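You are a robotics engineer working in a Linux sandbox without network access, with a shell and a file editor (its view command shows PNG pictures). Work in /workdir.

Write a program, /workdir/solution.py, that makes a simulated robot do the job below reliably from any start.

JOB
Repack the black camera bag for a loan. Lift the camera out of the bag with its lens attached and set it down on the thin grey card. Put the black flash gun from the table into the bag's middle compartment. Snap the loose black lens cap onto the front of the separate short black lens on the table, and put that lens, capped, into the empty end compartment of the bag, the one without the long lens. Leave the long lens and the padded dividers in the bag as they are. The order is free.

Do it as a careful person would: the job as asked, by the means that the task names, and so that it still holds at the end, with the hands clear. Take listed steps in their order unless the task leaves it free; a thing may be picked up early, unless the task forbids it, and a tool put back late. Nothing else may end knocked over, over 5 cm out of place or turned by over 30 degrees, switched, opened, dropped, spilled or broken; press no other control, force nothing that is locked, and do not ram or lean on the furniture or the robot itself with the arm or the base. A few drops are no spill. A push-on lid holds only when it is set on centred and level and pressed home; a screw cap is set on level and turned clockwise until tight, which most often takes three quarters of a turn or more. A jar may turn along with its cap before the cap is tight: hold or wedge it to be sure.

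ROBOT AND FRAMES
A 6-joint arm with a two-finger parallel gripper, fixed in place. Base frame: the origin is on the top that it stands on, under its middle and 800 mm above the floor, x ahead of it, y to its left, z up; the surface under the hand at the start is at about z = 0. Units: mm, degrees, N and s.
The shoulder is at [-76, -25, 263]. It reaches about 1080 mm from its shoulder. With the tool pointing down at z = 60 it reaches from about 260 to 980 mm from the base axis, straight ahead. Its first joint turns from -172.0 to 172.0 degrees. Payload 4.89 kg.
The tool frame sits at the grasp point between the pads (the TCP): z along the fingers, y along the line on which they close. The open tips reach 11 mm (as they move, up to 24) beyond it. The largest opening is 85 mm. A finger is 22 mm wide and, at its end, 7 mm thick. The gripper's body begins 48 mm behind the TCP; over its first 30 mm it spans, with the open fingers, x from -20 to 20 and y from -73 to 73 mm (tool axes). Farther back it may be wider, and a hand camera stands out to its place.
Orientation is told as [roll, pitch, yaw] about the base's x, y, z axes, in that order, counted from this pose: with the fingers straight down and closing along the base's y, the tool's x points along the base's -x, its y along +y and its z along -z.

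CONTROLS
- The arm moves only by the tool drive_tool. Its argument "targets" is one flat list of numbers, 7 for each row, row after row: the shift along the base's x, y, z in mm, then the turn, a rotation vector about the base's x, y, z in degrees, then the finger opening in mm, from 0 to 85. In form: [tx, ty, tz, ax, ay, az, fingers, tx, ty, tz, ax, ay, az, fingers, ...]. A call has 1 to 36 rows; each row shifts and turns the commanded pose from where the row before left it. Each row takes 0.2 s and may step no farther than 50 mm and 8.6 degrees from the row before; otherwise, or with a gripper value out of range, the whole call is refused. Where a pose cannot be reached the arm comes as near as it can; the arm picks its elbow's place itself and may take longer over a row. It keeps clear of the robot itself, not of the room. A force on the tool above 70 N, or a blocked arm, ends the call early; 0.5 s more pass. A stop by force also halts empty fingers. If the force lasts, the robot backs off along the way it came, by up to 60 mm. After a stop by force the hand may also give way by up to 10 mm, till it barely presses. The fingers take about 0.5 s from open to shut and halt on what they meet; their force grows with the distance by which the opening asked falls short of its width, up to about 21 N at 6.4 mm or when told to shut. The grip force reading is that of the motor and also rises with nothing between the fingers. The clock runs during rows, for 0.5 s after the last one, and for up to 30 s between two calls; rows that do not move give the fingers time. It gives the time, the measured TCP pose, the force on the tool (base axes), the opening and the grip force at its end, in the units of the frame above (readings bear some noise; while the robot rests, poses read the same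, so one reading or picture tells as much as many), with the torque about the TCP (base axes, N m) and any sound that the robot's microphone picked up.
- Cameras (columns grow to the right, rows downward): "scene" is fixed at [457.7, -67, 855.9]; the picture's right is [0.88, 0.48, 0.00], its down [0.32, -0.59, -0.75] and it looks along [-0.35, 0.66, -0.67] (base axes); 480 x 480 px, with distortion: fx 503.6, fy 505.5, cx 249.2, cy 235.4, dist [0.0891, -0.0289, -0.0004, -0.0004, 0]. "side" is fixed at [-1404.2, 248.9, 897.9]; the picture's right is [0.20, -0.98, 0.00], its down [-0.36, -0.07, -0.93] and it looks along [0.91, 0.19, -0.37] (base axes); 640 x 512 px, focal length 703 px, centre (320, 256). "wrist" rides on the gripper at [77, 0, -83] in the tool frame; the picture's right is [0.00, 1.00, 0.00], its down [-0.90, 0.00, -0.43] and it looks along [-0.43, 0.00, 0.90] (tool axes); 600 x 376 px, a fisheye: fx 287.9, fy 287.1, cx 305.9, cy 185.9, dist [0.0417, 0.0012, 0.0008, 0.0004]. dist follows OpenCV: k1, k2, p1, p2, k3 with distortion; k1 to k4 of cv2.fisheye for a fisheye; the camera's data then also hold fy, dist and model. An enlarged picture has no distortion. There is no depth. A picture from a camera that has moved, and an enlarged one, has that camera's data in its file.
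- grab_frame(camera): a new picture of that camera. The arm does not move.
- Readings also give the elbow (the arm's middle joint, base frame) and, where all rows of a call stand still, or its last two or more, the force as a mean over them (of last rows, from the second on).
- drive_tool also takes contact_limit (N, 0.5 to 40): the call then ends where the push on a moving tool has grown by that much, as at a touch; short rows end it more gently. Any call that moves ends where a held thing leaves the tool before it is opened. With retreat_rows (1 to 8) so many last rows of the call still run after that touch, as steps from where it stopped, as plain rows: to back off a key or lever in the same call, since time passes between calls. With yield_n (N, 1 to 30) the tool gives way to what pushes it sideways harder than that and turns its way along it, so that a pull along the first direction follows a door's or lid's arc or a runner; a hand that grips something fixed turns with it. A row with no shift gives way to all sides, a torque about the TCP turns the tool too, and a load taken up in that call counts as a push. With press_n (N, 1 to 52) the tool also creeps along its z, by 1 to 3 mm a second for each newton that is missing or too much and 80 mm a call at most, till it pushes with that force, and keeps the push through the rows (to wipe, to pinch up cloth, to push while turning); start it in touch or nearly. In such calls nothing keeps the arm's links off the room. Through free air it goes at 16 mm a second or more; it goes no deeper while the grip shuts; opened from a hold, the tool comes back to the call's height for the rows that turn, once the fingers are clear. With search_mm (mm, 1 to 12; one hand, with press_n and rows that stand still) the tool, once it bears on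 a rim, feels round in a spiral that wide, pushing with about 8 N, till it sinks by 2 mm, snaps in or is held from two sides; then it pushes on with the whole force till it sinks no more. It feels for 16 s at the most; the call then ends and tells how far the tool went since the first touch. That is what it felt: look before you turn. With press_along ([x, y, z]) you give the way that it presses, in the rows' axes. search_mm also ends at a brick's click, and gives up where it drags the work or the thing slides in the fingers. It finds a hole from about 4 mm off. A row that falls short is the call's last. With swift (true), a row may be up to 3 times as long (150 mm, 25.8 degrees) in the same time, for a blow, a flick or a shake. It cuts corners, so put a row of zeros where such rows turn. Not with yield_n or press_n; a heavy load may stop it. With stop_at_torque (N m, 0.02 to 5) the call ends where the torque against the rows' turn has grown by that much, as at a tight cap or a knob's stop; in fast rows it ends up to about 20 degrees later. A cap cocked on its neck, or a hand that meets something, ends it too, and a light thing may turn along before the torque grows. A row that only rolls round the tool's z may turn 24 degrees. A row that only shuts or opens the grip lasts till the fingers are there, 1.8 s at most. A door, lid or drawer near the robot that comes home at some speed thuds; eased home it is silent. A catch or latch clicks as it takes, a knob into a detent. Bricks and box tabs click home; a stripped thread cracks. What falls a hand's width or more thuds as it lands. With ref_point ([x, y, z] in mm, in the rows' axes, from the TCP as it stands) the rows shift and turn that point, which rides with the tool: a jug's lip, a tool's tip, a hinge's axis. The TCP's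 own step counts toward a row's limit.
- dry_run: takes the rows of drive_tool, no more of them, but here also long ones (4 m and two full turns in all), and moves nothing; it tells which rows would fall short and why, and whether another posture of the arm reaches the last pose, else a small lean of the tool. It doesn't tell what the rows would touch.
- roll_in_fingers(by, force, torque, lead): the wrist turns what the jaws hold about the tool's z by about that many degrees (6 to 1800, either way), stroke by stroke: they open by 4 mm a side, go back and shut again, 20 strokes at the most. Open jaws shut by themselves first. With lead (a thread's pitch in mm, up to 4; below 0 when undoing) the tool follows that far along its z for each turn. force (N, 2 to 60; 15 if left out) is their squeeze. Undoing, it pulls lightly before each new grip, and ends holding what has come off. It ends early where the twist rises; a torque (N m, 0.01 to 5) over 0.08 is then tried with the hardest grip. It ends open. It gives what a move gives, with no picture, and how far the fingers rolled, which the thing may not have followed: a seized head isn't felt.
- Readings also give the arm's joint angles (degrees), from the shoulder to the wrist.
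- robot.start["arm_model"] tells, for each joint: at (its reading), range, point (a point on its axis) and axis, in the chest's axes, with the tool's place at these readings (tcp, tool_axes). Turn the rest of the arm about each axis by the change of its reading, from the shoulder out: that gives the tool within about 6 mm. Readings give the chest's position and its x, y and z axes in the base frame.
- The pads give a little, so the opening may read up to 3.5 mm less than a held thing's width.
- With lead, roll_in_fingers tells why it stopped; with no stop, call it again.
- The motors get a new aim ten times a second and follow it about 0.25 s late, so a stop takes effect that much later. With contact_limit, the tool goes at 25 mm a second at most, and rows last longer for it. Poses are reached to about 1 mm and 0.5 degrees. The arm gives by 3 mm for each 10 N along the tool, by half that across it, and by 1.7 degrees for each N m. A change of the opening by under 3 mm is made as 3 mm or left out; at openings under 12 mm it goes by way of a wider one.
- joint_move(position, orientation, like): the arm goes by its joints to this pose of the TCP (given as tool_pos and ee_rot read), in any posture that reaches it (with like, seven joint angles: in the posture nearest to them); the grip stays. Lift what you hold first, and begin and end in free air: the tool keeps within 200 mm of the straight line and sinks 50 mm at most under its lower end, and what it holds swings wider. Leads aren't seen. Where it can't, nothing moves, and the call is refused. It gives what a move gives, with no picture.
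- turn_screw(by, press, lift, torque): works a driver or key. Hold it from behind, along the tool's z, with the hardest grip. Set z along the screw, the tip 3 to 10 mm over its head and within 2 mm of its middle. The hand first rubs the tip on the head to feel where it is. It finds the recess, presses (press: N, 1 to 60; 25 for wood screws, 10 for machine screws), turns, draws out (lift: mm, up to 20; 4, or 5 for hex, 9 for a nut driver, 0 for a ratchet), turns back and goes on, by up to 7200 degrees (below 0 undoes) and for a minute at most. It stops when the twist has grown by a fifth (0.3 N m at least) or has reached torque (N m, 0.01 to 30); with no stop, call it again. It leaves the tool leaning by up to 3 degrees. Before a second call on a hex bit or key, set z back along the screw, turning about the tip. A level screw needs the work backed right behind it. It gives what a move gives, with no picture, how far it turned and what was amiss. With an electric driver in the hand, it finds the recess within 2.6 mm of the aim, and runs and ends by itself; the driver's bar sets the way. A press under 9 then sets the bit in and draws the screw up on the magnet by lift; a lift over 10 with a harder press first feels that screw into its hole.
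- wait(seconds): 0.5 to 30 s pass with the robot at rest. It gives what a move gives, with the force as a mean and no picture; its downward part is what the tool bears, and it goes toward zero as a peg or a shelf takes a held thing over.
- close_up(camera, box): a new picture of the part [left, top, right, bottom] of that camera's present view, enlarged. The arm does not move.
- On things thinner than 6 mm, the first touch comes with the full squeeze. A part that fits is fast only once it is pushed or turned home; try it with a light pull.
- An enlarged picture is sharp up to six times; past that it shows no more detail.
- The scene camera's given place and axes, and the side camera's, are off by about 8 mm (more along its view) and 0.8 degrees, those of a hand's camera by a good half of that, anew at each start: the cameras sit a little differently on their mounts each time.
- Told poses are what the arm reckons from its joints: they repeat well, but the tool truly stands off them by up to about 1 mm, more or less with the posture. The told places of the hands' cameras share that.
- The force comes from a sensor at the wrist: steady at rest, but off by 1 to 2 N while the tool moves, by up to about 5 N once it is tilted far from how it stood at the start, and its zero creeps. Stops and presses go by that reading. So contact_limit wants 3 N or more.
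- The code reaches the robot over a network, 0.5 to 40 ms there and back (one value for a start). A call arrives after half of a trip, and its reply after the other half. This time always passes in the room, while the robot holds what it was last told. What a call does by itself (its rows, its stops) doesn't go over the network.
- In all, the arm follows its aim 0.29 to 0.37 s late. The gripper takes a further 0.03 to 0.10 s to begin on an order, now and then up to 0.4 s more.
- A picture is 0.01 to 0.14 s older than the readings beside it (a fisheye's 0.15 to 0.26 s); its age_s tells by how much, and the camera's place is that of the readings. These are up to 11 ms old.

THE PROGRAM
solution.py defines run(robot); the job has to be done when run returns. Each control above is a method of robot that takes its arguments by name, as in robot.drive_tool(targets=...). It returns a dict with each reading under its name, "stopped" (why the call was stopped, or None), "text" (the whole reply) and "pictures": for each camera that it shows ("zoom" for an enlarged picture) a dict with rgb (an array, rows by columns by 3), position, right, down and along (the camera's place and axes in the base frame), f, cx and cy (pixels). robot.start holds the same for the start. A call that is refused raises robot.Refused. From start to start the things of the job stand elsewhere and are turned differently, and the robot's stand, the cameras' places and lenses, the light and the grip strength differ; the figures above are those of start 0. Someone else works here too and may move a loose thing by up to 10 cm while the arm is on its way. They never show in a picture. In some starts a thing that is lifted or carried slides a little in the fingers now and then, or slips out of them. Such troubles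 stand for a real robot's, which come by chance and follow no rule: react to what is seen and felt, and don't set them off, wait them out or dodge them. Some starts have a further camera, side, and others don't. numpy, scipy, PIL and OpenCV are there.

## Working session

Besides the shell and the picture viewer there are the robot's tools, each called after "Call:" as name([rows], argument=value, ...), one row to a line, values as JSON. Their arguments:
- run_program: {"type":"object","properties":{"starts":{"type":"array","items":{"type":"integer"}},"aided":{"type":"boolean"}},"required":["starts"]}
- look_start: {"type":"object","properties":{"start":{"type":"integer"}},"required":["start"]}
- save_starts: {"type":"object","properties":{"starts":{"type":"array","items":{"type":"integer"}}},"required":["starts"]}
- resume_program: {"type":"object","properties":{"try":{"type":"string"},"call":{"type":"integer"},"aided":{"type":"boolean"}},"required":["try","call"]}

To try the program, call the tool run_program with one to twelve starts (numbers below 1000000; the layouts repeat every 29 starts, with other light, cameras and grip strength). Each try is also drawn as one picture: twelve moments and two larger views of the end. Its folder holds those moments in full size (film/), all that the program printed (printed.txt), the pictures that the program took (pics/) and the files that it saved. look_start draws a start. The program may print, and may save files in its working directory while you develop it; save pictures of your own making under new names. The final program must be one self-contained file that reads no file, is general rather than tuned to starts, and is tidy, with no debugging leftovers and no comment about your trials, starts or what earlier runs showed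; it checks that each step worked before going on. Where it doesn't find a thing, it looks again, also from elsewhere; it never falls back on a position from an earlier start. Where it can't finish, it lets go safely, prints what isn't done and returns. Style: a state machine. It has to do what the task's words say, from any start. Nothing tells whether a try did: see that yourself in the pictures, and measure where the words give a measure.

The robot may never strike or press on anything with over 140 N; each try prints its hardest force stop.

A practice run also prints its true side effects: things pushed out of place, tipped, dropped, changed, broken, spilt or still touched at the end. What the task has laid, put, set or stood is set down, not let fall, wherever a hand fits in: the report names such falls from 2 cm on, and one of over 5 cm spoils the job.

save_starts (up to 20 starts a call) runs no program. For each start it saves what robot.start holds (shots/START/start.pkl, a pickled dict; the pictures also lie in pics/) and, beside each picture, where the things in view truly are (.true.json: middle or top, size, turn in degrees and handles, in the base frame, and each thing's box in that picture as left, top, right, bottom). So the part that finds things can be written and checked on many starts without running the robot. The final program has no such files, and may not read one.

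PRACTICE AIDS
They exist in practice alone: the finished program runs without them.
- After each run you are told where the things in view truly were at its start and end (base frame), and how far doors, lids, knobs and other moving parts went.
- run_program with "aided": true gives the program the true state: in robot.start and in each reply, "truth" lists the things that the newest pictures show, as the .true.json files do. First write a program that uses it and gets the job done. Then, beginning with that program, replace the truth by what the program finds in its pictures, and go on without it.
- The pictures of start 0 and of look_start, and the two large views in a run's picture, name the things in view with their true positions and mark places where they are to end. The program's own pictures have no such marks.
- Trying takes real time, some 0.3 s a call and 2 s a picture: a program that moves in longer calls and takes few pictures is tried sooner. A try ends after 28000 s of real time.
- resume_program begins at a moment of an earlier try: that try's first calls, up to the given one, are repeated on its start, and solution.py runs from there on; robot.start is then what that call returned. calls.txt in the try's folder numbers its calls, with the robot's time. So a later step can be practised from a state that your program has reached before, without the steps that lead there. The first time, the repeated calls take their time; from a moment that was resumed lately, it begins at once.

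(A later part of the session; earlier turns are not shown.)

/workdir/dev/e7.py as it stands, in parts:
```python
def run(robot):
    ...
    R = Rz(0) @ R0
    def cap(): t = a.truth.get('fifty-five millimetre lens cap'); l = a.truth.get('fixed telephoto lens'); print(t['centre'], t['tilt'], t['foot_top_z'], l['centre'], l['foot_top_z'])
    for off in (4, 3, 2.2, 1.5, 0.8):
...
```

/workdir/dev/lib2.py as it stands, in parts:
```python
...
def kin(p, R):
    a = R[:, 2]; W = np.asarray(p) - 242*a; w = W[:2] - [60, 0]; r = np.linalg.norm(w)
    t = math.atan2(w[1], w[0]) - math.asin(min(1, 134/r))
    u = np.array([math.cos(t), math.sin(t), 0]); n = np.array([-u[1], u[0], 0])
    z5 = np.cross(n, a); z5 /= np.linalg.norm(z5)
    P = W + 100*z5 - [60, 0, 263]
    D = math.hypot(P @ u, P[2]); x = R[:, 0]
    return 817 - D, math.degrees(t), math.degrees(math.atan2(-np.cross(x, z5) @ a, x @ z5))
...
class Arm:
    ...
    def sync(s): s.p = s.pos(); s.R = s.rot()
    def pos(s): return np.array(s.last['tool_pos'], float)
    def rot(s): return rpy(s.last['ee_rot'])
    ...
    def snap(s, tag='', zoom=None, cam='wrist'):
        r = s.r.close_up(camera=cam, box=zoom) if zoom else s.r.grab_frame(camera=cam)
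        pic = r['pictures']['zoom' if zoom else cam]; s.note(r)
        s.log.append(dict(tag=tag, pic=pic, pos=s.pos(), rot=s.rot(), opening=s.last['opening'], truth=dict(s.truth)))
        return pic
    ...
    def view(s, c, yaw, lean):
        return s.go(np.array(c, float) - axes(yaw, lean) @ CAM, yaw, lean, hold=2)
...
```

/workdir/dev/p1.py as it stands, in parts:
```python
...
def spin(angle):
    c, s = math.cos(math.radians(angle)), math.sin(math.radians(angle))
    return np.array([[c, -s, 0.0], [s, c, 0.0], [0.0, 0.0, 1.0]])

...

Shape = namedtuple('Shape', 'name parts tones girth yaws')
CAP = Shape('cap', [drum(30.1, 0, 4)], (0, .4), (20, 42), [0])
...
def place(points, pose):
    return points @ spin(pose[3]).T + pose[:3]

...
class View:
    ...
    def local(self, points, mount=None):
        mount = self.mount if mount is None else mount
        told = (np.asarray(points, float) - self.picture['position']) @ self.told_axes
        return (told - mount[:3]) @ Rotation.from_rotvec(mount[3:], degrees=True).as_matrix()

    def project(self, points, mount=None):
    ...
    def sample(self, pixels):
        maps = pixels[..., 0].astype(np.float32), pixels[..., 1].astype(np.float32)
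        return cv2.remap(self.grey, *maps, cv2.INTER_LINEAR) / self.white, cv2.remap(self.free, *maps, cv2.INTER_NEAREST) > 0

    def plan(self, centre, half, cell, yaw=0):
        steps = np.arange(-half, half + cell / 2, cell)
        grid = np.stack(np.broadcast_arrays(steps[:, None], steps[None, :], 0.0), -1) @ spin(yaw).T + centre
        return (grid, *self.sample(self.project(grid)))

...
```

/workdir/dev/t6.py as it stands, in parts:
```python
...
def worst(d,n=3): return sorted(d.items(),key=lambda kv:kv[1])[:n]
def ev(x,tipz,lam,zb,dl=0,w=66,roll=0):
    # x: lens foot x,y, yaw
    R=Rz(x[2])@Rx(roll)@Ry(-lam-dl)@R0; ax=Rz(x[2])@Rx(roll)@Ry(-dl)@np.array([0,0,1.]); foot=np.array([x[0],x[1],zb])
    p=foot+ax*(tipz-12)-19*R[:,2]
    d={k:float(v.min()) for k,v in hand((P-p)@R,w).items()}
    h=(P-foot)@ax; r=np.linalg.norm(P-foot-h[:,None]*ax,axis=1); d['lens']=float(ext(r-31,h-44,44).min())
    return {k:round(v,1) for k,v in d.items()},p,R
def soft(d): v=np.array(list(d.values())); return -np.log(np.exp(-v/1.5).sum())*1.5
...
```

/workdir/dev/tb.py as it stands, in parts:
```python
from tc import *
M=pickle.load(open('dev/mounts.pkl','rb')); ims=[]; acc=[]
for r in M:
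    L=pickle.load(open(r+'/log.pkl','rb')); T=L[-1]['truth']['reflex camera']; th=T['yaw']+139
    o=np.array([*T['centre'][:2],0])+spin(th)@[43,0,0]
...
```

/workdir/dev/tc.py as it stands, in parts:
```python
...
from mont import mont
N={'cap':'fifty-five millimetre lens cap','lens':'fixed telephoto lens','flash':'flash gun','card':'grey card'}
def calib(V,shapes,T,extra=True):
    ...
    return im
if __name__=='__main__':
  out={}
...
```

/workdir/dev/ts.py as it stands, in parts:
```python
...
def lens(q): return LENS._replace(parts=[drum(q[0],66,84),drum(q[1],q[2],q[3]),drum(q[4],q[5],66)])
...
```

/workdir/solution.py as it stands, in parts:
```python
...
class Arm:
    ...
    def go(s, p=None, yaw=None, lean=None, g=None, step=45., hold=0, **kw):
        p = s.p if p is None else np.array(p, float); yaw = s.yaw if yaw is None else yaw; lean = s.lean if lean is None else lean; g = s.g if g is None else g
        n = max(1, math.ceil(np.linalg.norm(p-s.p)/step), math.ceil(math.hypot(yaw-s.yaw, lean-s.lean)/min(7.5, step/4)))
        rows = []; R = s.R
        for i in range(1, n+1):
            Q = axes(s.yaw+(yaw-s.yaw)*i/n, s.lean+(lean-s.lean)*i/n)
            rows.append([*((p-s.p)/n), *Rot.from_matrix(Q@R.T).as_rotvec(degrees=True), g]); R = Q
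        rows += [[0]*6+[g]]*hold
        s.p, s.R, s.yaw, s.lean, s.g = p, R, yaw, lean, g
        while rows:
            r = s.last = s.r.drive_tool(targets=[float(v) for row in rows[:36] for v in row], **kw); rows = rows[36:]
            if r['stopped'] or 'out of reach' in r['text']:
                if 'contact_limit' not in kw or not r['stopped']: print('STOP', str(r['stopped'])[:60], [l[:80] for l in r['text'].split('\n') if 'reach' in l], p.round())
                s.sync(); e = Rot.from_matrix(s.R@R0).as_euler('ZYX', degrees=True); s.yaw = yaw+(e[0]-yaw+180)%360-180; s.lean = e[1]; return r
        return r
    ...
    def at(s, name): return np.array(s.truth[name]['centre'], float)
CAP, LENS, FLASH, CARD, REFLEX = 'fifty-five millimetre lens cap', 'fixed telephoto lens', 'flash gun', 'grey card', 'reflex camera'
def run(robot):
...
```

View /workdir/pics/m.png

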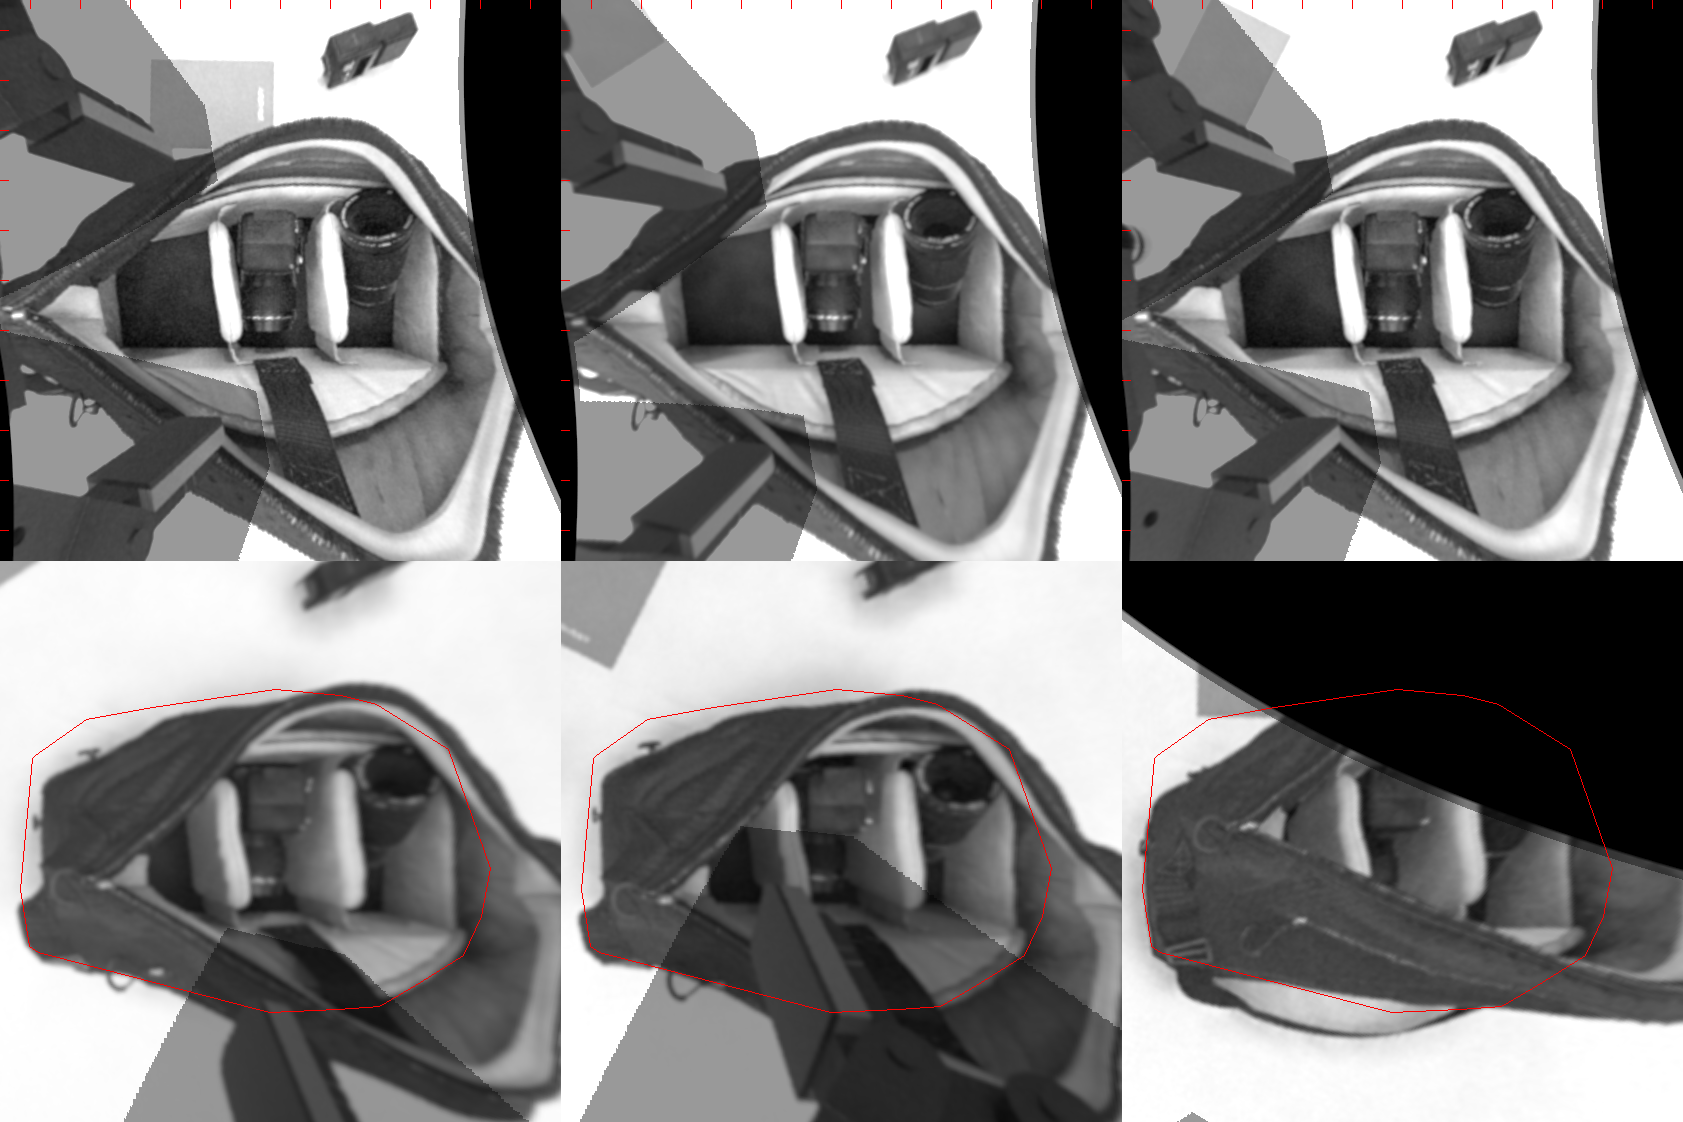

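```bash
cd /workdir; python3 - <<'E'
import numpy as np
A=np.load('dev/bagplan.npy')
rows=[]
for x in range(-112,113,8):
    rows.append(''.join(' .:+#'[int(np.clip(round((A[280+x-4:280+x+5,280+y-4:280+y+5].mean()-0.12)/0.8*4),0,4))] for y in range(-168,169,8)))
open('dev/plan.txt','w').write('\n'.join(rows)); print('\n'.join('|'+r+'|' for r in rows))
E
cd dev; cat > t9.py <<'E'
from t6 import *
for tipz,lam in ((68,14),(68,18)):
  x0=np.array([326,690,-72.,0]); print(tipz,lam)
  for zb in range(12,250,20):
    f=lambda x:-min(10,soft(ev(x,tipz,lam,zb,x[3]*(zb>15),66)[0]))+.004*((x-x0)**2).sum()+.3*max(0,8-kin(ev(x,tipz,lam,zb,x[3],66)[1]+[0,50,0],ev(x,tipz,lam,zb,x[3],66)[2])[0])
    s=minimize(f,x0,method='Nelder-Mead',options=dict(initial_simplex=np.vstack([x0,x0+np.diag([5,5,6,4])]),maxfev=120)); x0=s.x
    if zb<15: x0[3]=0
    d,p,R=ev(x0,tipz,lam,zb,x0[3],66); print(zb,x0.round(),worst(d),p.round(),round(kin(p+[0,50,0],R)[0]))
E
python3 t9.py
```

```text
|....:+::.     :++:...............:##: .:###|
|....::..    .:+:. ............... .##...+##|
|+::.....    ::...::::+++++++:::... :#+...##|
|#:..... .   ...:+++#########++:.    :#: ..#|
|:....      .:++++:::::::::::...      +#....|
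|....  .  .:++::............: .       .++...|
|..   .  .:::....   ..     .+:.        .#: .|
|.. .   .::...::      ...  :#+.         :+..|
|      ..... .##   ......  +##.        ..:: |
|            .##. ......  .:##.  ....  ...:.|
|            .##:  .      .:##.        ..:.:|
|            .##:  ...   ..:##.        ..:..|
|             ##:    . ....:##:       ...:. |
|             ##+         .:##+       ..::. |
|.            ###.        .:##+       ..:+: |
|.            +##.        .:###      ...:+. |
|.            :##:        .:###       ..:+. |
|.            .##:        .:###.      .::+. |
|.            .##+  ..    .:+##.     ..::+. |
|.             ##+ ..:.   .:+##.     ..:::. |
|.             +##  ..     :+##.     ...::. |
|.             :#:         .:#+       ..::. |
|.              :           .:.       ...:. |
|:.     ....:...........::. .:.:::.......:. |
|:::...::::::::..::.... .::...:::::::::.... |
|.::+:++++++++:::::.     .:+::::++++++++::. |
| ..:++++++++++++++:      :+++++########+:. |
|. ..:++++++++++++++      :###########+::.  |
|..  .::+:+++++++#++.     .##########++:.   |
68 14
12 [323. 690. -72.   0.] [('driver', 4.2), ('body', 4.4), ('palm', 4.6)] [322. 694.  86.] 86
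32 [330. 689. -69.   2.] [('driver', 0.5), ('palm', 1.4), ('coupler', 1.8)] [327. 696. 106.] 77
52 [330. 693. -69.   2.] [('driver', -4.1), ('coupler', -2.6), ('palm', 0.8)] [327. 699. 126.] 71
72 [336. 696. -79.   9.] [('coupler', 1.2), ('lens', 1.3), ('finger', 2.4)] [333. 711. 145.] 19
92 [341. 694. -83.  10.] [('coupler', 5.2), ('lens', 5.7), ('finger', 6.0)] [338. 711. 165.] 8
112 [340. 696. -77.  10.] [('coupler', 5.3), ('lens', 6.7), ('finger', 10.4)] [336. 713. 185.] 8
132 [340. 701. -71.   9.] [('finger', 5.9), ('lens', 5.9), ('coupler', 7.6)] [334. 717. 205.] 8
152 [338. 705. -66.   9.] [('lens', 10.4), ('finger', 11.5), ('coupler', 13.2)] [331. 720. 225.] 8
172 [335. 707. -65.   8.] [('lens', 10.1), ('finger', 14.3), ('spring', 19.9)] [329. 720. 245.] 8
192 [333. 709. -63.   6.] [('lens', 10.2), ('finger', 13.4), ('spring', 34.2)] [327. 721. 265.] 8
212 [333. 709. -63.   5.] [('lens', 11.3), ('finger', 15.5), ('spring', 50.7)] [328. 719. 286.] 8
232 [333. 709. -62.   3.] [('lens', 10.0), ('finger', 30.7), ('spring', 68.3)] [329. 717. 306.] 8
68 18
12 [323. 684. -74.   0.] [('box', 4.8), ('driver', 5.3), ('palm', 5.3)] [322. 690.  86.] 74
32 [332. 681. -67.   4.] [('palm', 2.9), ('driver', 3.1), ('spring', 3.5)] [328. 691. 106.] 62
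52 [334. 682. -67.   4.] [('driver', -2.3), ('coupler', -1.1), ('palm', 1.3)] [329. 693. 125.] 55
72 [332. 686. -71.   8.] [('coupler', -5.1), ('driver', 0.6), ('finger', 0.9)] [327. 701. 145.] 29
92 [340. 698. -82.   6.] [('coupler', 5.0), ('lens', 5.4), ('finger', 5.8)] [339. 711. 165.] 9
112 [340. 699. -77.   6.] [('coupler', 4.8), ('lens', 5.7), ('finger', 10.4)] [336. 712. 185.] 8
132 [340. 702. -69.   7.] [('lens', 5.2), ('finger', 5.3), ('coupler', 8.6)] [335. 715. 205.] 8
152 [338. 707. -62.   6.] [('lens', 10.2), ('finger', 11.9), ('spring', 16.3)] [331. 720. 225.] 8
172 [336. 710. -61.   5.] [('lens', 10.1), ('finger', 14.3), ('spring', 20.1)] [331. 720. 245.] 8
192 [335. 712. -60.   3.] [('lens', 10.5), ('finger', 11.9), ('spring', 33.8)] [330. 720. 266.] 8
212 [334. 712. -60.   2.] [('lens', 10.1), ('finger', 15.6), ('spring', 50.7)] [330. 719. 286.] 8
232 [333. 711. -59.   0.] [('lens', 10.0), ('finger', 30.5), ('spring', 68.5)] [330. 717. 306.] 8
```

```bash
cd /workdir; cat > dev/p2.py <<'E'
from p1 import *
from scipy.optimize import minimize
BAG_PLAN = np.array([[' .:+#'.index(c) for c in row] for row in open('/workdir/dev/plan.txt').read().split('\n')], np.float32)
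def match_bag(view):
    best = -1.0, None
    for yaw in range(0, 360, 6):
        grid, tone, free = view.plan(np.array([*view.picture['position'][:2], 142]), 520, 8, yaw)
        scores = cv2.matchTemplate(np.where(free, np.minimum(tone, 1), 0.3).astype(np.float32), BAG_PLAN, cv2.TM_CCOEFF_NORMED)
        i, j = np.unravel_index(np.argmax(scores), scores.shape)
        if scores[i, j] > best[0]:
            best = scores[i, j], (*grid[i + len(BAG_PLAN) // 2, j + BAG_PLAN.shape[1] // 2, :2], yaw)
    xs, ys = ((np.arange(3 * n) - (3 * n - 1) / 2) * 8 / 3 for n in BAG_PLAN.shape)
    cells = np.stack(np.broadcast_arrays(xs[:, None], ys[None, :], 142.0), -1)
    def unlikeness(q):
        tone, free = (cv2.resize(a.astype(np.float32), BAG_PLAN.shape[::-1], interpolation=cv2.INTER_AREA) for a in view.sample(view.project(place(cells, np.insert(q, 2, 0)))))
        seen = free > 0.99
        return -np.corrcoef(tone[seen], BAG_PLAN[seen])[0, 1] if seen.mean() > 0.4 else 0.0
    result = minimize(unlikeness, best[1], method='Nelder-Mead', options=dict(initial_simplex=best[1] + np.vstack([np.zeros(3), 3 * np.eye(3)]), xatol=0.1, fatol=1e-3))
    return np.insert(result.x, 2, 0), -result.fun, best[0]
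if __name__=='__main__':
    import pickle,json,glob,time
    M=pickle.load(open('dev/mounts.pkl','rb'))
    def rep(tag,v,T):
        th=T['yaw']+139; o=np.array([*T['centre'][:2],0])+spin(th)@[43,0,0]; t=time.time(); p,s,s0=match_bag(v)
        print(tag,(spin(-th)@(v.picture['position']-o)).round(),'err',(spin(-th)@(p[:3]-o))[:2].round(1),round((p[3]-th+180)%360-180,1),round(s,2),round(float(s0),2))
    for r in M:
        L=pickle.load(open(r+'/log.pkl','rb')); T=L[-1]['truth']['reflex camera']
        for i in (0,1,2,13,16,17): e=L[i]; rep(i,View(e['pic'],M[r],e['pos'],e['rot'],e['opening']),T)
    z=set(); tones=[]
    for s in range(29):
        st=pickle.load(open(f'shots/{s}/start.pkl','rb')); T={t['name']:t for f in glob.glob(f'shots/{s}/pics/*.true.json') for t in json.load(open(f))['things']}
        m=st['arm_model']; j=m['joints'] if isinstance(m,dict) and 'joints' in m else m
        z.add((str(np.round(j[0]['point'])),str(np.round(st['chest position'])),T['grey card']['foot_top_z'][0],str(T['flash gun']['size']),str(T['fixed telephoto lens']['size']),str(T['grey card']['size'])))
        v=View(st['pictures']['wrist'],np.zeros(6),np.array(st['tool_pos']),Rotation.from_euler('xyz',st['ee_rot'],degrees=True).as_matrix()@np.diag([-1,1,-1]),85)
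        o=[]
        for n in ('grey card','flash gun'):
            t,f=v.sample(v.project(np.array([[T[n]['centre']]])+np.random.randn(1,20,3)*[5,5,0])); o.append(round(float(np.median(t)),2) if f.all() else None)
        tones.append((int(v.white),*o))
    print(z); print(tones)
E
python3 dev/p2.py
```

```text
0 [ -69. -201.  639.] err [-4.3 -3.7] 0.2 0.72 0.5
1 [-342. -181.  639.] err [-469.7   61.1] -90.0 0.45 0.39
2 [ 170. -335.  639.] err [-2.2 -6.7] -2.3 0.51 0.44
13 [-259.  -83.  435.] err [-100.9 -269.1] 162.0 -0.0 0.41
16 [-31. -57. 500.] err [-1.5 -3. ] -0.2 0.9 0.81
17 [ 10. -27. 471.] err [-0.5 -1. ] 0.2 0.96 0.87
0 [-279. -180.  639.] err [-5.7 -2.2] -3.0 -0.0 0.38
1 [-544. -245.  640.] err [-569.2 -329. ] 0.9 0.4 0.39
2 [ -10. -235.  640.] err [-2.2 -1.1] 0.1 0.73 0.68
13 [-384. -343.  435.] err [-193.9 -620. ] 123.0 -0.0 0.39
16 [-29. -55. 500.] err [-0.8 -0.1] -0.3 0.91 0.86
17 [ 11. -25. 470.] err [0.7 1. ] 0.2 0.96 0.85
0 [ -71. -249.  640.] err [-4.2 -2.3] 1.7 0.76 0.57
1 [-343. -230.  640.] err [-313.8 -133. ] 174.1 0.22 0.36
2 [ 170. -381.  639.] err [72.6 -3.7] -5.0 0.46 0.41
13 [-304. -242.  435.] err [-103.9 -434.1] 90.0 -0.0 0.38
16 [-29. -55. 500.] err [-0.1 -0.8] 0.4 0.91 0.83
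17 [ 10. -25. 470.] err [0.2 0.1] 0.2 0.97 0.89Traceback (most recent call last):
  File "/workdir/dev/p2.py", line 33, in <module>
    z.add((str(np.round(j[0]['point'])),str(np.round(st['chest position'])),T['grey card']['foot_top_z'][0],str(T['flash gun']['size']),str(T['fixed telephoto lens']['size']),str(T['grey card']['size'])))
                        ~^^^
KeyError: 0
```

```bash
cd /workdir; python3 -c "
import pickle
st=pickle.load(open('shots/3/start.pkl','rb')); print(st['arm_model']); print(st.keys())"; sed -i "s/str(np.round(j\[0\]\['point'\]))/str(np.round(list(m.values())[0]['joints'][0]['point'] if 'joints' not in m else j[0]['point']))/; s/for r in M:/for r in []:/" dev/p2.py; python3 dev/p2.py
```

```text
{'at': [7.33, -7.57, 0.0, 92.66, 85.17, 89.92, 7.17], 'range': [[-170.0, 170.0], [-95.0, 112.0], [0.0, 0.0], [2.0, 164.0], [-66.0, 273.0], [-170.0, 170.0], [-175.0, 175.0]], 'point': [[60.0, 0.0, 0.0], [42.4, 136.9, 0.0], [42.4, 136.9, 0.0], [3.6, -0.2, 421.3], [390.9, 49.6, 454.9], [374.7, 175.6, 454.9], [474.0, 188.5, 355.1]], 'axis': [[0.0, 0.0, 1.0], [-0.1275, 0.9918, 0.0], [0.0, 0.0, 0.0], [-0.1275, 0.9918, 0.0], [0.1275, -0.9918, 0.0], [-0.9918, -0.1275, -0.0014], [0.0012, 0.0016, -1.0]], 'slides': [False, False, False, False, False, False, False], 'tcp': [474.2, 188.7, 213.0], 'tool_axes': [[-1.0, -0.0027, -0.0012], [-0.0027, 1.0, 0.0016], [0.0012, 0.0016, -1.0]]}
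dict_keys(['stopped', 'text', 'time_s', 'tool_pos', 'ee_rot', 'contact_force', 'torque', 'opening', 'grip_force', 'joint angles', 'elbow', 'chest position', 'chest axes', 'pictures', 'arm_model'])Traceback (most recent call last):
  File "/workdir/dev/p2.py", line 33, in <module>
    z.add((str(np.round(list(m.values())[0]['joints'][0]['point'] if 'joints' not in m else j[0]['point'])),str(np.round(st['chest position'])),T['grey card']['foot_top_z'][0],str(T['flash gun']['size']),str(T['fixed telephoto lens']['size']),str(T['grey card']['size'])))
                        ~~~~~~~~~~~~~~~~~~~^^^^^^^^^^
TypeError: list indices must be integers or slices, not str
```

```bash
cd /workdir; python3 - <<'E'
s=open('dev/p2.py').read()
s=s.replace("str(np.round(list(m.values())[0]['joints'][0]['point'] if 'joints' not in m else j[0]['point']))","str(m['point'][0]),str(m['range'])")
open('dev/p2.py','w').write(s)
E
python3 dev/p2.py
```

```text
{('[60.0, 0.0, 0.0]', '[[-170.0, 170.0], [-95.0, 112.0], [0.0, 0.0], [2.0, 164.0], [-66.0, 273.0], [-170.0, 170.0], [-175.0, 175.0]]', '[ -0.  -0. 263.]', 0.0, '[60.0, 38.0, 100.0]', '[60.0, 60.0, 84.0]', '[130.0, 180.0, 2.0]'), ('[60.0, 0.0, 0.0]', '[[-170.0, 170.0], [-95.0, 112.0], [0.0, 0.0], [2.0, 164.0], [-66.0, 273.0], [-170.0, 170.0], [-175.0, 175.0]]', '[ -0.   0. 263.]', 0.0, '[60.0, 38.0, 100.0]', '[60.0, 60.0, 84.0]', '[130.0, 180.0, 2.0]'), ('[60.0, 0.0, 0.0]', '[[-170.0, 170.0], [-95.0, 112.0], [0.0, 0.0], [2.0, 164.0], [-66.0, 273.0], [-170.0, 170.0], [-175.0, 175.0]]', '[  0.  -0. 263.]', 0.0, '[60.0, 38.0, 100.0]', '[60.0, 60.0, 84.0]', '[130.0, 180.0, 2.0]'), ('[60.0, 0.0, 0.0]', '[[-170.0, 170.0], [-95.0, 112.0], [0.0, 0.0], [2.0, 164.0], [-66.0, 273.0], [-170.0, 170.0], [-175.0, 175.0]]', '[  0.   0. 263.]', 0.0, '[60.0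, 38.0, 100.0]', '[60.0, 60.0, 84.0]', '[130.0, 180.0, 2.0]')}
[(247, 0.57, 0.15), (245, 0.48, None), (251, None, None), (225, 0.46, 0.1), (253, 0.48, 0.11), (208, 0.46, 0.06), (236, 0.5, 0.13), (244, 0.5, 0.12), (244, None, None), (224, 0.56, 0.16), (254, 0.59, None), (233, 0.48, 0.11), (254, 0.6, 0.17), (244, 0.48, 0.11), (204, 0.47, 0.11), (252, None, None), (243, 0.5, 0.13), (243, 0.48, None), (243, 0.52, 0.13), (248, 0.4, None), (244, 0.47, 0.12), (251, 0.45, 0.1), (243, 0.42, 0.09), (220, 0.53, 0.15), (231, 0.48, 0.11), (254, 0.65, None), (254, 0.57, None), (217, 0.48, None), (253, 0.47, 0.12)]
```

```bash
cd /workdir; cat > dev/main.py <<'E'
"""Repack a camera bag: cap onto the short lens, camera onto the grey card, lens and flash gun into the bag.

Everything is found with the wrist camera, by fitting the things' outlines against the white table and a
plan of the bag to its inside. The camera's mounting error is solved for from those same sightings.

A pose of the hand is [x, y, z, yaw, lean]; a positive lean tips the fingers toward the wrist camera's side.
A place of a thing is [x, y, z, yaw]. Units are mm, degrees and N.
"""
import math
from collections import namedtuple
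from enum import Enum, auto

import cv2
import numpy as np
from scipy import ndimage
from scipy.optimize import least_squares, minimize
from scipy.spatial.transform import Rotation


class Setback(Exception):
    """A step didn't work out."""


# ---------------------------------------------------------------- geometry

def spin(angle):
    c, s = math.cos(math.radians(angle)), math.sin(math.radians(angle))
    return np.array([[c, -s, 0.0], [s, c, 0.0], [0.0, 0.0, 1.0]])


def placed(points, place):
    """Points of a thing's own frame in the base frame."""
    return np.asarray(points, float) @ spin(place[3]).T + place[:3]


def nearest_turn(angle, reference):
    return reference + (angle - reference + 180) % 360 - 180


def apart(a, b):
    return math.hypot(a[0] - b[0], a[1] - b[1])


def block(xs, ys, zs, bevel=0.0):
    corners = np.array([(x, y, z) for x in xs for y in ys for z in zs], float)
    inward = np.sign(corners.mean(0) - corners) * bevel
    return np.vstack([corners + inward * (1 - axis) for axis in np.eye(3)])


def drum(radius, bottom, top):
    angles = np.linspace(0, 2 * math.pi, 48, endpoint=False)
    return np.array([(radius * math.cos(a), radius * math.sin(a), z) for a in angles for z in (bottom, top)])


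# ---------------------------------------------------------------- the things

# parts: convex pieces; tones: brightness relative to the table; girth: range of the largest circle
# inside its silhouette; yaws: headings from which a fit is started.
Shape = namedtuple('Shape', 'name parts tones girth yaws')
DARK, GREY = (0.0, 0.33), (0.3, 0.75)
LENS_HEIGHT, CAP_HEIGHT = 84, 5
CAP = Shape('lens cap', [drum(30.1, 0, 4)], DARK, (20, 42), [0])
LENS = Shape('short lens', [drum(30.2, 60, LENS_HEIGHT), drum(33.2, 31, 64), drum(29.5, 6, 40)], DARK, (22, 55), [0])
CAPPED_LENS = LENS._replace(parts=[drum(30.2, 60, LENS_HEIGHT + 4), *LENS.parts[1:]])
FLASH = Shape('flash gun', [block((-40, 20), (-19, 19), (0, 60), 3.5), block((26, 75), (-15, 15), (4, 56), 3.5),
                            block((-44, 48), (-13, 13), (8, 52), 1)], DARK, (14, 55), range(0, 360, 30))
CARD = Shape('grey card', [block((-90, 90), (-65, 65), (0, 2))], GREY, (40, 80), range(0, 180, 30))

# The bag's frame: origin under the middle compartment, x toward the back wall, y toward the long lens.
# BAG_PLAN is its inside as seen from BAG_VIEWPOINT, dark to light, drawn at the height of the dividers'
# tops; rows run along x and columns along y.
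BAG_PLAN = np.array([[' .:+#'.index(mark) for mark in row] for row in (
@PLAN@
)], np.float32)
PLAN_CELL, DIVIDER_TOP = 8, 142
BAG_VIEWPOINT = (10, -25, 470)
BAG_OUTLINE = [(-152, -5), (-137, 96), (-92, 168), (27, 215), (120, 215), (171, 99), (171, -11), (105, -251),
               (48, -260), (-70, -245), (-115, -180)]
BAG_HEIGHT = 300
CAMERA_DOT = np.array([-13, 15, 133])  # the orange dot on the camera's grip, in the bag's frame

# Poses of the hand in the bag's frame.
CAMERA_GRIP = np.array([-40, 0, 131, -90, 0])
CAMERA_WAY_OUT = [(-40, 0, 265, -90, 0), (-55, -25, 350, -90, 3), (-75, -45, 368, -90, 3)]
LENS_WAY_IN = [(18, -92, 345, -66, -3), (20, -88, 300, -66, -12), (26, -90, 205, -72, -21),
               (28, -94, 160, -77, -22), (19, -107, 122, -71, -16), (14, -111, 104, -72, -14)]
FLASH_WAY_IN = [(0, -22, 335, 4, 0), (6, -8, 260, 4, -10), (12, -2.5, 160, 4, -12)]

# A load in the hand: how far it hangs below the TCP, the range of its width, and its points in the tool frame.
Load = namedtuple('Load', 'name hang widths points')
HELD_CAP = Load(CAP.name, 20, (57, 63), None)
HELD_LENS = Load(LENS.name, 80, (58, 70), None)
HELD_FLASH = Load(FLASH.name, 100, (34, 42), None)
HELD_CAMERA = Load('camera', 122, (59, 71), block((-48, 46), (-40, 105), (-5, 122)))


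# ---------------------------------------------------------------- the arm

FINGERS_DOWN = np.diag([-1.0, 1.0, -1.0])
BASE_AXIS = np.array([60.0, 0.0])
WRIST_CAMERA = np.array([77.0, 0.0, -83.0])
OPEN, SHUT = 85.0, 0.0
# The hand as balls in the tool frame: x, y, z, radius.
HAND_BALLS = np.array([(0, 38, 5, 18), (0, -38, 5, 18), (0, 52, -45, 24), (0, -52, -45, 24),
                       (80, 0, -97, 22), (-40, 0, -100, 20), (0, 0, -150, 45)], float)


def hand_axes(yaw, lean):
    return Rotation.from_euler('ZY', [yaw, lean], degrees=True).as_matrix() @ FINGERS_DOWN


def hand_pose(point, yaw, lean, offset=(0, 0, 0)):
    """The pose that brings a point of the tool frame (offset) to a point of the base frame."""
    return np.array([*(np.asarray(point[:3], float) - hand_axes(yaw, lean) @ offset), yaw, lean])


def raised(pose, rise):
    return pose + np.array([0, 0, rise, 0, 0])


def backed_off(pose, distance):
    return hand_pose(pose, pose[3], pose[4], (0, 0, distance))


def tip_length(opening):
    """How far the finger tips reach beyond the TCP."""
    return math.sqrt(57.5 ** 2 - (opening / 2 - 5.7) ** 2) - 33


def bearing(point):
    return math.degrees(math.atan2(point[1] - BASE_AXIS[1], point[0] - BASE_AXIS[0]))


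def posture(pose):
    """Whether the pose is too far (1), too near (-1) or in reach (0), and the last joint's angle there."""
    side, _, along = hand_axes(pose[3], pose[4]).T
    wrist = pose[:3] - 242 * along - (*BASE_AXIS, 263)
    swing = math.atan2(wrist[1], wrist[0]) - math.asin(134 / max(math.hypot(*wrist[:2]), 134))
    outward, across = spin(math.degrees(swing)).T[:2]
    link = np.cross(across, along)
    link /= np.linalg.norm(link)
    out, up = (wrist + 100 * link) @ outward, wrist[2] + 100 * link[2]
    span = math.hypot(out, up)
    roll = math.degrees(math.atan2(np.cross(link, side) @ along, side @ link))
    roll = nearest_turn(roll, math.degrees(swing) - pose[3])
    if span > 810:
        return 1, roll
    upper_arm = math.atan2(up, out) + math.acos(min(1.0, (425 ** 2 + span ** 2 - 392 ** 2) / (850 * span)))
    return (-1 if out < 160 or math.degrees(upper_arm) > 103 else 0), roll


def reachable(pose):
    amiss, roll = posture(pose)
    return not amiss and abs(roll) < 171


def into_reach(pose):
    """The pose, shifted toward or away from the base until the arm reaches it."""
    pose = np.array(pose, float)
    outward = spin(bearing(pose))[:2, 0]
    for _ in range(150):
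        amiss = posture(pose)[0]
        if not amiss:
            break
        pose[:2] -= 2 * amiss * outward
    return pose


def unwound(pose):
    """The same pose with the yaw that keeps the last joint in its range."""
    pose = np.array(pose, float)
    for _ in range(2):
        roll = posture(pose)[1]
        pose[3] += roll - np.clip(nearest_turn(roll, 0), -170, 170)
    return pose


class Arm:
    """Moves the hand along straight lines and watches what it holds."""

    def __init__(self, robot):
        self.robot = robot
        self.reply = robot.start
        self.opening = OPEN
        self.load = None
        self.heard = ''
        self.resync()

    @property
    def tcp(self):
        return np.array(self.reply['tool_pos'], float)

    @property
    def tool(self):
        return Rotation.from_euler('xyz', self.reply['ee_rot'], degrees=True).as_matrix() @ FINGERS_DOWN

    @property
    def gap(self):
        return float(np.clip(self.reply['opening'], SHUT, OPEN))

    def resync(self):
        """Take the measured pose as the commanded one."""
        self.axes = self.tool
        yaw, lean, _ = Rotation.from_matrix(self.axes @ FINGERS_DOWN).as_euler('ZYX', degrees=True)
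        joints = self.reply['joint angles']
        self.pose = np.array([*self.tcp, nearest_turn(yaw, joints[0] - joints[-1]), lean])

    def drive(self, poses, **options):
        """One row for each pose. False if a touch or a force ended the move."""
        rows = []
        for pose in poses:
            axes = hand_axes(pose[3], pose[4])
            turn = Rotation.from_matrix(axes @ self.axes.T).as_rotvec(degrees=True)
            rows.append([*(pose[:3] - self.pose[:3]), *turn, self.opening])
            self.pose, self.axes = np.array(pose, float), axes
        for first in range(0, len(rows), 36):
            self.reply = self.robot.drive_tool(targets=np.ravel(rows[first:first + 36]).tolist(), **options)
            lines = self.reply['text'].split('\n')
            self.heard += ' '.join(line for line in lines if line.startswith('heard'))
            short = 'out of reach' in self.reply['text']
            if self.reply['stopped'] or short:
                self.resync()
            if self.load and not self.load.widths[0] < self.gap < self.load.widths[1]:
                name, self.load = self.load.name, None
                self.resync()
                raise Setback(f'the {name} slipped out of the fingers')
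            if short:
                raise Setback('a pose was out of reach')
            if self.reply['stopped']:
                return False
        return True

    def line(self, poses, pace):
        steps, start = [], self.pose
        for pose in poses:
            change = pose - start
            count = math.ceil(max(np.linalg.norm(change[:3]) / pace, math.hypot(*change[3:]) / min(7, pace / 2), 0.5))
            steps += [start + change * (i + 1) / count for i in range(count)]
            start = pose
        return steps

    def move(self, *poses, pace=None):
        """Through free air, bending the way where it would leave the arm's reach."""
        steps = [into_reach(step) for step in self.line(poses, pace or (25 if self.load else 40))]
        if not self.drive(self.line(steps, 45) + steps[-1:] * 2):
            raise Setback('the hand ran into something')

    def feel(self, *poses, force, pace=5):
        """Slowly, as far as the first touch. True if there was one."""
        return not self.drive(self.line(poses, pace), contact_limit=force)

    def rest(self):
        self.drive([self.pose] * 2)

    def fingers(self, opening):
        self.opening, self.load = opening, None
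        self.rest()

    def grip(self, load):
        self.fingers(SHUT)
        if not load.widths[0] < self.gap < load.widths[1]:
            raise Setback(f'the fingers missed the {load.name}')
        self.load = load

    def press(self, force):
        self.drive([self.pose] * 5, press_n=force)


# ---------------------------------------------------------------- seeing

class View:
    """A picture of the wrist camera. mount is that camera's error: a shift and a turn in its own axes."""

    def __init__(self, picture, mount, arm):
        self.picture, self.mount = picture, mount
        self.origin = np.array(picture['position'], float)
        self.axes = np.column_stack([picture[key] for key in ('right', 'down', 'along')])
        light = np.asarray(picture['rgb'], np.float32).mean(2) ** 2
        grey = np.sqrt(cv2.GaussianBlur(light, (0, 0), 0.6))
        self.tone = grey / np.percentile(grey, 90)
        self.free = np.zeros(grey.shape, np.uint8)
        self.free[3:-3, 3:-3] = 1
        half, tip = arm.gap / 2, tip_length(arm.gap)
        profile = ((half - 6, tip + 6), (half + 20, tip + 6), (half + 42, tip - 50), (80, -70), (0, -62),
                   (half - 6, tip - 45))
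        screens = [np.array([(x, side * y, z) for x in (-19, 19) for y, z in profile]) for side in (-1, 1)]
        if arm.load and arm.load.points is not None:
            screens.append(arm.load.points)
        for points in screens:
            pixels = self.project(points @ arm.tool.T + arm.tcp)
            cv2.fillConvexPoly(self.free, cv2.convexHull(pixels.astype(np.int32)), 0)

    def camera(self, mount=None):
        mount = self.mount if mount is None else mount
        turn = Rotation.from_rotvec(mount[3:], degrees=True).as_matrix()
        return self.origin + self.axes @ mount[:3], self.axes @ turn

    def local(self, points):
        origin, axes = self.camera()
        return (np.asarray(points, float) - origin) @ axes

    def at_height(self, ray, z, mount=None):
        """Where a ray, given in the camera's axes, comes to a height."""
        origin, axes = self.camera(mount)
        ray = axes @ ray
        return origin + ray * (z - origin[2]) / ray[2]

    def flat(self, points):
        """Points as a camera without distortion would show them."""
        q = self.local(points)
        return (300 * q[:, :2] / np.maximum(q[:, 2:], 1)).astype(np.float32)

    def project(self, points):
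        picture, q = self.picture, self.local(points)
        if picture.get('model') == 'fisheye':
            radius = np.hypot(q[..., 0], q[..., 1]) + 1e-9
            angle = np.arctan2(radius, q[..., 2])
            scale = angle * np.polyval([*picture['dist'][3::-1], 1], angle ** 2) / radius
        else:
            scale = 1 / np.maximum(q[..., 2], 1)
        focal = picture['f'], picture.get('fy', picture['f'])
        return q[..., :2] * scale[..., None] * focal + (picture['cx'], picture['cy'])

    def sample(self, pixels):
        """The brightness at these pixels, and whether the hand leaves them free."""
        maps = pixels[..., 0].astype(np.float32), pixels[..., 1].astype(np.float32)
        return cv2.remap(self.tone, *maps, cv2.INTER_LINEAR), cv2.remap(self.free, *maps, cv2.INTER_NEAREST) > 0

    def plan(self, z, half, cell, yaw=0):
        """The picture laid onto a level grid under the camera."""
        steps = np.arange(-half, half + cell / 2, cell)
        grid = np.stack(np.broadcast_arrays(steps[:, None], steps[None, :], 0.0), -1)
        grid = placed(grid, np.array([*self.origin[:2], z, yaw]))
        return (grid, *self.sample(self.project(grid)))


def outline(view, shape, place):
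    """Points of the shape that lie on its silhouette, with their pixels and outward normals."""
    hulls = []
    for part in shape.parts:
        flat = view.flat(placed(part, place))
        order = cv2.convexHull(flat, returnPoints=False)[:, 0]
        hulls.append((part[order], flat[order]))
    points, ahead = [], []
    for corners, hull in hulls:
        ring = np.vstack([corners, corners[:1]])
        run = np.r_[0, np.cumsum(np.linalg.norm(np.diff(ring, axis=0), axis=1))]
        at = np.arange(1.0, run[-1] - 1, 3.0)
        here, there = (np.column_stack([np.interp(s, run, axis) for axis in ring.T]) for s in (at, at + 0.3))
        bare = [all(other is hull or cv2.pointPolygonTest(other, spot, False) < 0 for _, other in hulls)
                for spot in view.flat(placed(here, place)).tolist()]
        points.append(here[bare])
        ahead.append(there[bare])
    points = np.vstack(points)
    pixels = view.project(placed(points, place))
    along = view.project(placed(np.vstack(ahead), place)) - pixels
    return points, pixels, along[:, ::-1] * (1, -1) / (np.linalg.norm(along, axis=1, keepdims=True) + 1e-9)


def find_edges(view, shape, place, span):
    """Steps from the thing's tone to a lighter one, within span pixels of its expected silhouette.

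    Returns the shape's points that have one, the steps' pixels and normals, the share of the silhouette
    that is in view, and the share of that which lies right on a step.
    """
    points, pixels, normals = outline(view, shape, place)
    steps = np.arange(-span - 3, span + 3.25, 0.5)
    tone, free = view.sample(pixels[:, None] + steps[:, None] * normals[:, None])
    inner, outer = np.minimum(tone[:, :-12], tone[:, 2:-10]), np.minimum(tone[:, 10:-2], tone[:, 12:])
    likely = (inner > shape.tones[0] - 0.05) & (inner < shape.tones[1] + 0.1) & (outer > np.maximum(0.38, 1.2 * inner))
    rise = (tone[:, 8:-4] - tone[:, 4:-8]) * (likely & free[:, :-12] & free[:, 12:])
    best = np.argmax(rise * (1 - 0.3 * np.abs(steps[6:-6]) / span), axis=1)
    rows, near = np.arange(len(points))[:, None], best[:, None] + np.arange(2, 11)
    slope = np.maximum(tone[rows, near + 1] ** 2 - tone[rows, near - 1] ** 2, 0) ** 2
    offset = (slope * steps[near]).sum(1) / (slope.sum(1) + 1e-9)
    found = rise.max(1) > 0.06
    visible = free[:, span * 2:-span * 2].all(1)
    slack = max(1.3, 0.8 * view.picture['f'] / np.linalg.norm(view.local(place[:3])))
    support = np.sum(found & visible & (np.abs(offset) < slack)) / max(visible.sum(), 1)
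    return points[found], (pixels + offset[:, None] * normals)[found], normals[found], visible.mean(), support


Fit = namedtuple('Fit', 'place visible support')


def fit(view, shape, place, spans=(10, 10, 6, 4, 3, 3), lifted=False):
    """Slide and turn the shape until its silhouette lies on the picture's edges."""
    place = np.array(place, float)
    nudges = np.eye(4)[[True, True, lifted, len(shape.yaws) > 1]]
    for span in spans:
        points, pixels, normals, visible, _ = find_edges(view, shape, place, span)
        if len(points) < 10:
            return Fit(place, visible, 0.0)
        error, *nudged = (((view.project(placed(points, place + nudge)) - pixels) * normals).sum(1)
                          for nudge in (0, *nudges))
        slopes = (np.array(nudged) - error).T
        change = np.zeros(len(nudges))
        for _ in range(4):
            weighted = slopes.T / (1 + ((error + slopes @ change) / (0.3 * span)) ** 2)
            change = -np.linalg.solve(weighted @ slopes + 0.02 * np.eye(len(nudges)), weighted @ error)
        place += change @ nudges
    return Fit(place, *find_edges(view, shape, place, 3)[3:])


def top_of(shape):
    return max(part[:, 2].max() for part in shape.parts)


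def blobs(view, shape):
    """Middles of the patches on the white table that have about the shape's tone and size."""
    cell = 4
    grid, tone, free = view.plan(top_of(shape) / 2, 800, cell)
    labels, count = ndimage.label(ndimage.binary_opening(free & (tone > 0.7), iterations=2))
    if not count:
        return []
    sizes = np.bincount(labels.ravel())[1:]
    white = np.isin(labels, 1 + np.flatnonzero(sizes > 0.15 * sizes.max())).astype(np.uint8)
    table = cv2.fillConvexPoly(np.zeros_like(white), cv2.convexHull(cv2.findNonZero(white)), 1) > 0
    patches = table & free & (tone > shape.tones[0]) & (tone < shape.tones[1])
    depth = cell * ndimage.distance_transform_edt(ndimage.binary_closing(patches, iterations=2))
    smooth = ndimage.gaussian_filter(depth, 1.5)
    peaks = (smooth == ndimage.maximum_filter(smooth, 9)) & (depth > shape.girth[0]) & (depth < shape.girth[1])
    return [point for point in grid[peaks] if 250 < apart(point, BASE_AXIS) < 1120]


def has_tone(view, shape, place):
    """Whether the inside of the silhouette is mostly as dark as the thing."""
    _, pixels, _ = outline(view, shape, place)
    middle = pixels.mean(0)
    tone, free = view.sample(middle + (pixels - middle) * np.array([0.3, 0.55, 0.8])[:, None, None])
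    return free.any() and np.mean((tone[free] > shape.tones[0]) & (tone[free] < shape.tones[1] + 0.07)) > 0.65


def detect(view, shape):
    """The place of the thing anywhere in the picture, or None."""
    fits = [fit(view, shape, (x, y, 0, yaw)) for x, y, _ in blobs(view, shape) for yaw in shape.yaws]
    fits = [f for f in fits if f.visible * f.support > 0.66 and has_tone(view, shape, f.place)]
    return max(fits, key=lambda f: f.visible * f.support).place if fits else None


def match_bag(view):
    """The bag's place at which its plan is most like the picture, and that likeness (up to 1)."""
    best = -1.0, None
    for yaw in range(0, 360, 6):
        grid, tone, free = view.plan(DIVIDER_TOP, 520, PLAN_CELL, yaw)
        tone = np.where(free, np.minimum(tone, 1), 0.3).astype(np.float32)
        scores = cv2.matchTemplate(tone, BAG_PLAN, cv2.TM_CCOEFF_NORMED)
        i, j = np.unravel_index(np.argmax(scores), scores.shape)
        if scores[i, j] > best[0]:
            best = scores[i, j], np.r_[grid[i + BAG_PLAN.shape[0] // 2, j + BAG_PLAN.shape[1] // 2, :2], yaw]
    xs, ys = ((np.arange(3 * n) - (3 * n - 1) / 2) * PLAN_CELL / 3 for n in BAG_PLAN.shape)
    cells = np.stack(np.broadcast_arrays(xs[:, None], ys[None, :], DIVIDER_TOP), -1)

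    def unlikeness(guess):
        tone, free = (cv2.resize(layer.astype(np.float32), BAG_PLAN.shape[::-1], interpolation=cv2.INTER_AREA)
                      for layer in view.sample(view.project(placed(cells, np.insert(guess, 2, 0)))))
        seen = free > 0.99
        return -np.corrcoef(tone[seen], BAG_PLAN[seen])[0, 1] if seen.mean() > 0.4 else 0.0

    simplex = best[1] + np.vstack([np.zeros(3), 3 * np.eye(3)])
    result = minimize(unlikeness, best[1], method='Nelder-Mead',
                      options={'initial_simplex': simplex, 'xatol': 0.1, 'fatol': 1e-3})
    return np.insert(result.x, 2, 0), -result.fun


def orange_dot(view, z):
    """Where the one small orange spot of an enlarged picture lies at this height, or None."""
    rgb = cv2.GaussianBlur(np.asarray(view.picture['rgb'], np.float32), (0, 0), 2)
    warmth = (rgb[..., 0] - rgb[..., 2]) / (rgb.sum(2) + 60)
    warmth -= np.median(warmth)
    labels, _ = ndimage.label(warmth > max(0.12, 0.6 * warmth.max()))
    if warmth.max() < 0.15:
        return None
    rows, columns = np.nonzero(labels == labels.flat[np.argmax(warmth)])
    picture = view.picture
    ray = np.array([columns.mean() - picture['cx'], rows.mean() - picture['cy'], picture['f']])
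    return view.at_height(ray, z)


class Eyes:
    """Keeps track of the things on the table and of the wrist camera's mounting error."""

    def __init__(self, robot, arm):
        self.robot, self.arm = robot, arm
        self.mount = np.zeros(6)
        self.shapes = {shape.name: shape for shape in (CAP, LENS, CARD, FLASH)}
        self.places = {}
        self.sightings = {}
        self.pairs = []

    def view(self):
        return View(self.robot.grab_frame(camera='wrist')['pictures']['wrist'], self.mount, self.arm)

    def enlarge(self, view, point, half):
        height, width = view.tone.shape
        u, v = np.clip(view.project(point), half, (width - half, height - half)).astype(int).tolist()
        reply = self.robot.close_up(camera='wrist', box=[u - half, v - half, u + half, v + half])
        return View(reply['pictures']['zoom'], self.mount, self.arm)

    def look(self, wanted=None):
        """Take a picture and note the things in it. The wanted one is forgotten if it isn't seen."""
        view = self.view()
        for name, shape in self.shapes.items():
            if self.arm.load and self.arm.load.name == name:
                continue
            place = None
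            if name in self.places:
                near = fit(view, shape, self.places[name])
                least = (0.3, 0.55) if name == wanted else (0.8, 0.75)
                if near.visible > least[0] and near.support > least[1] and has_tone(view, shape, near.place):
                    place = near.place
            if place is None:
                place = detect(view, shape)
            if place is not None:
                self.note(view, shape, place)
            elif name == wanted:
                self.places.pop(name, None)
        return view

    def note(self, view, shape, place):
        height = 0.7 * top_of(shape)
        ray = view.local(place[:3] + (0, 0, height))
        if fit(view, shape, place, spans=()).support > 0.8:
            earlier = self.sightings.setdefault(shape.name, [])
            self.pairs += [(other, (view, ray), height) for other in earlier[-4:]]
            earlier.append((view, ray))
            self.calibrate()
        self.places[shape.name] = np.array([*view.at_height(ray, height)[:2], 0, place[3]])

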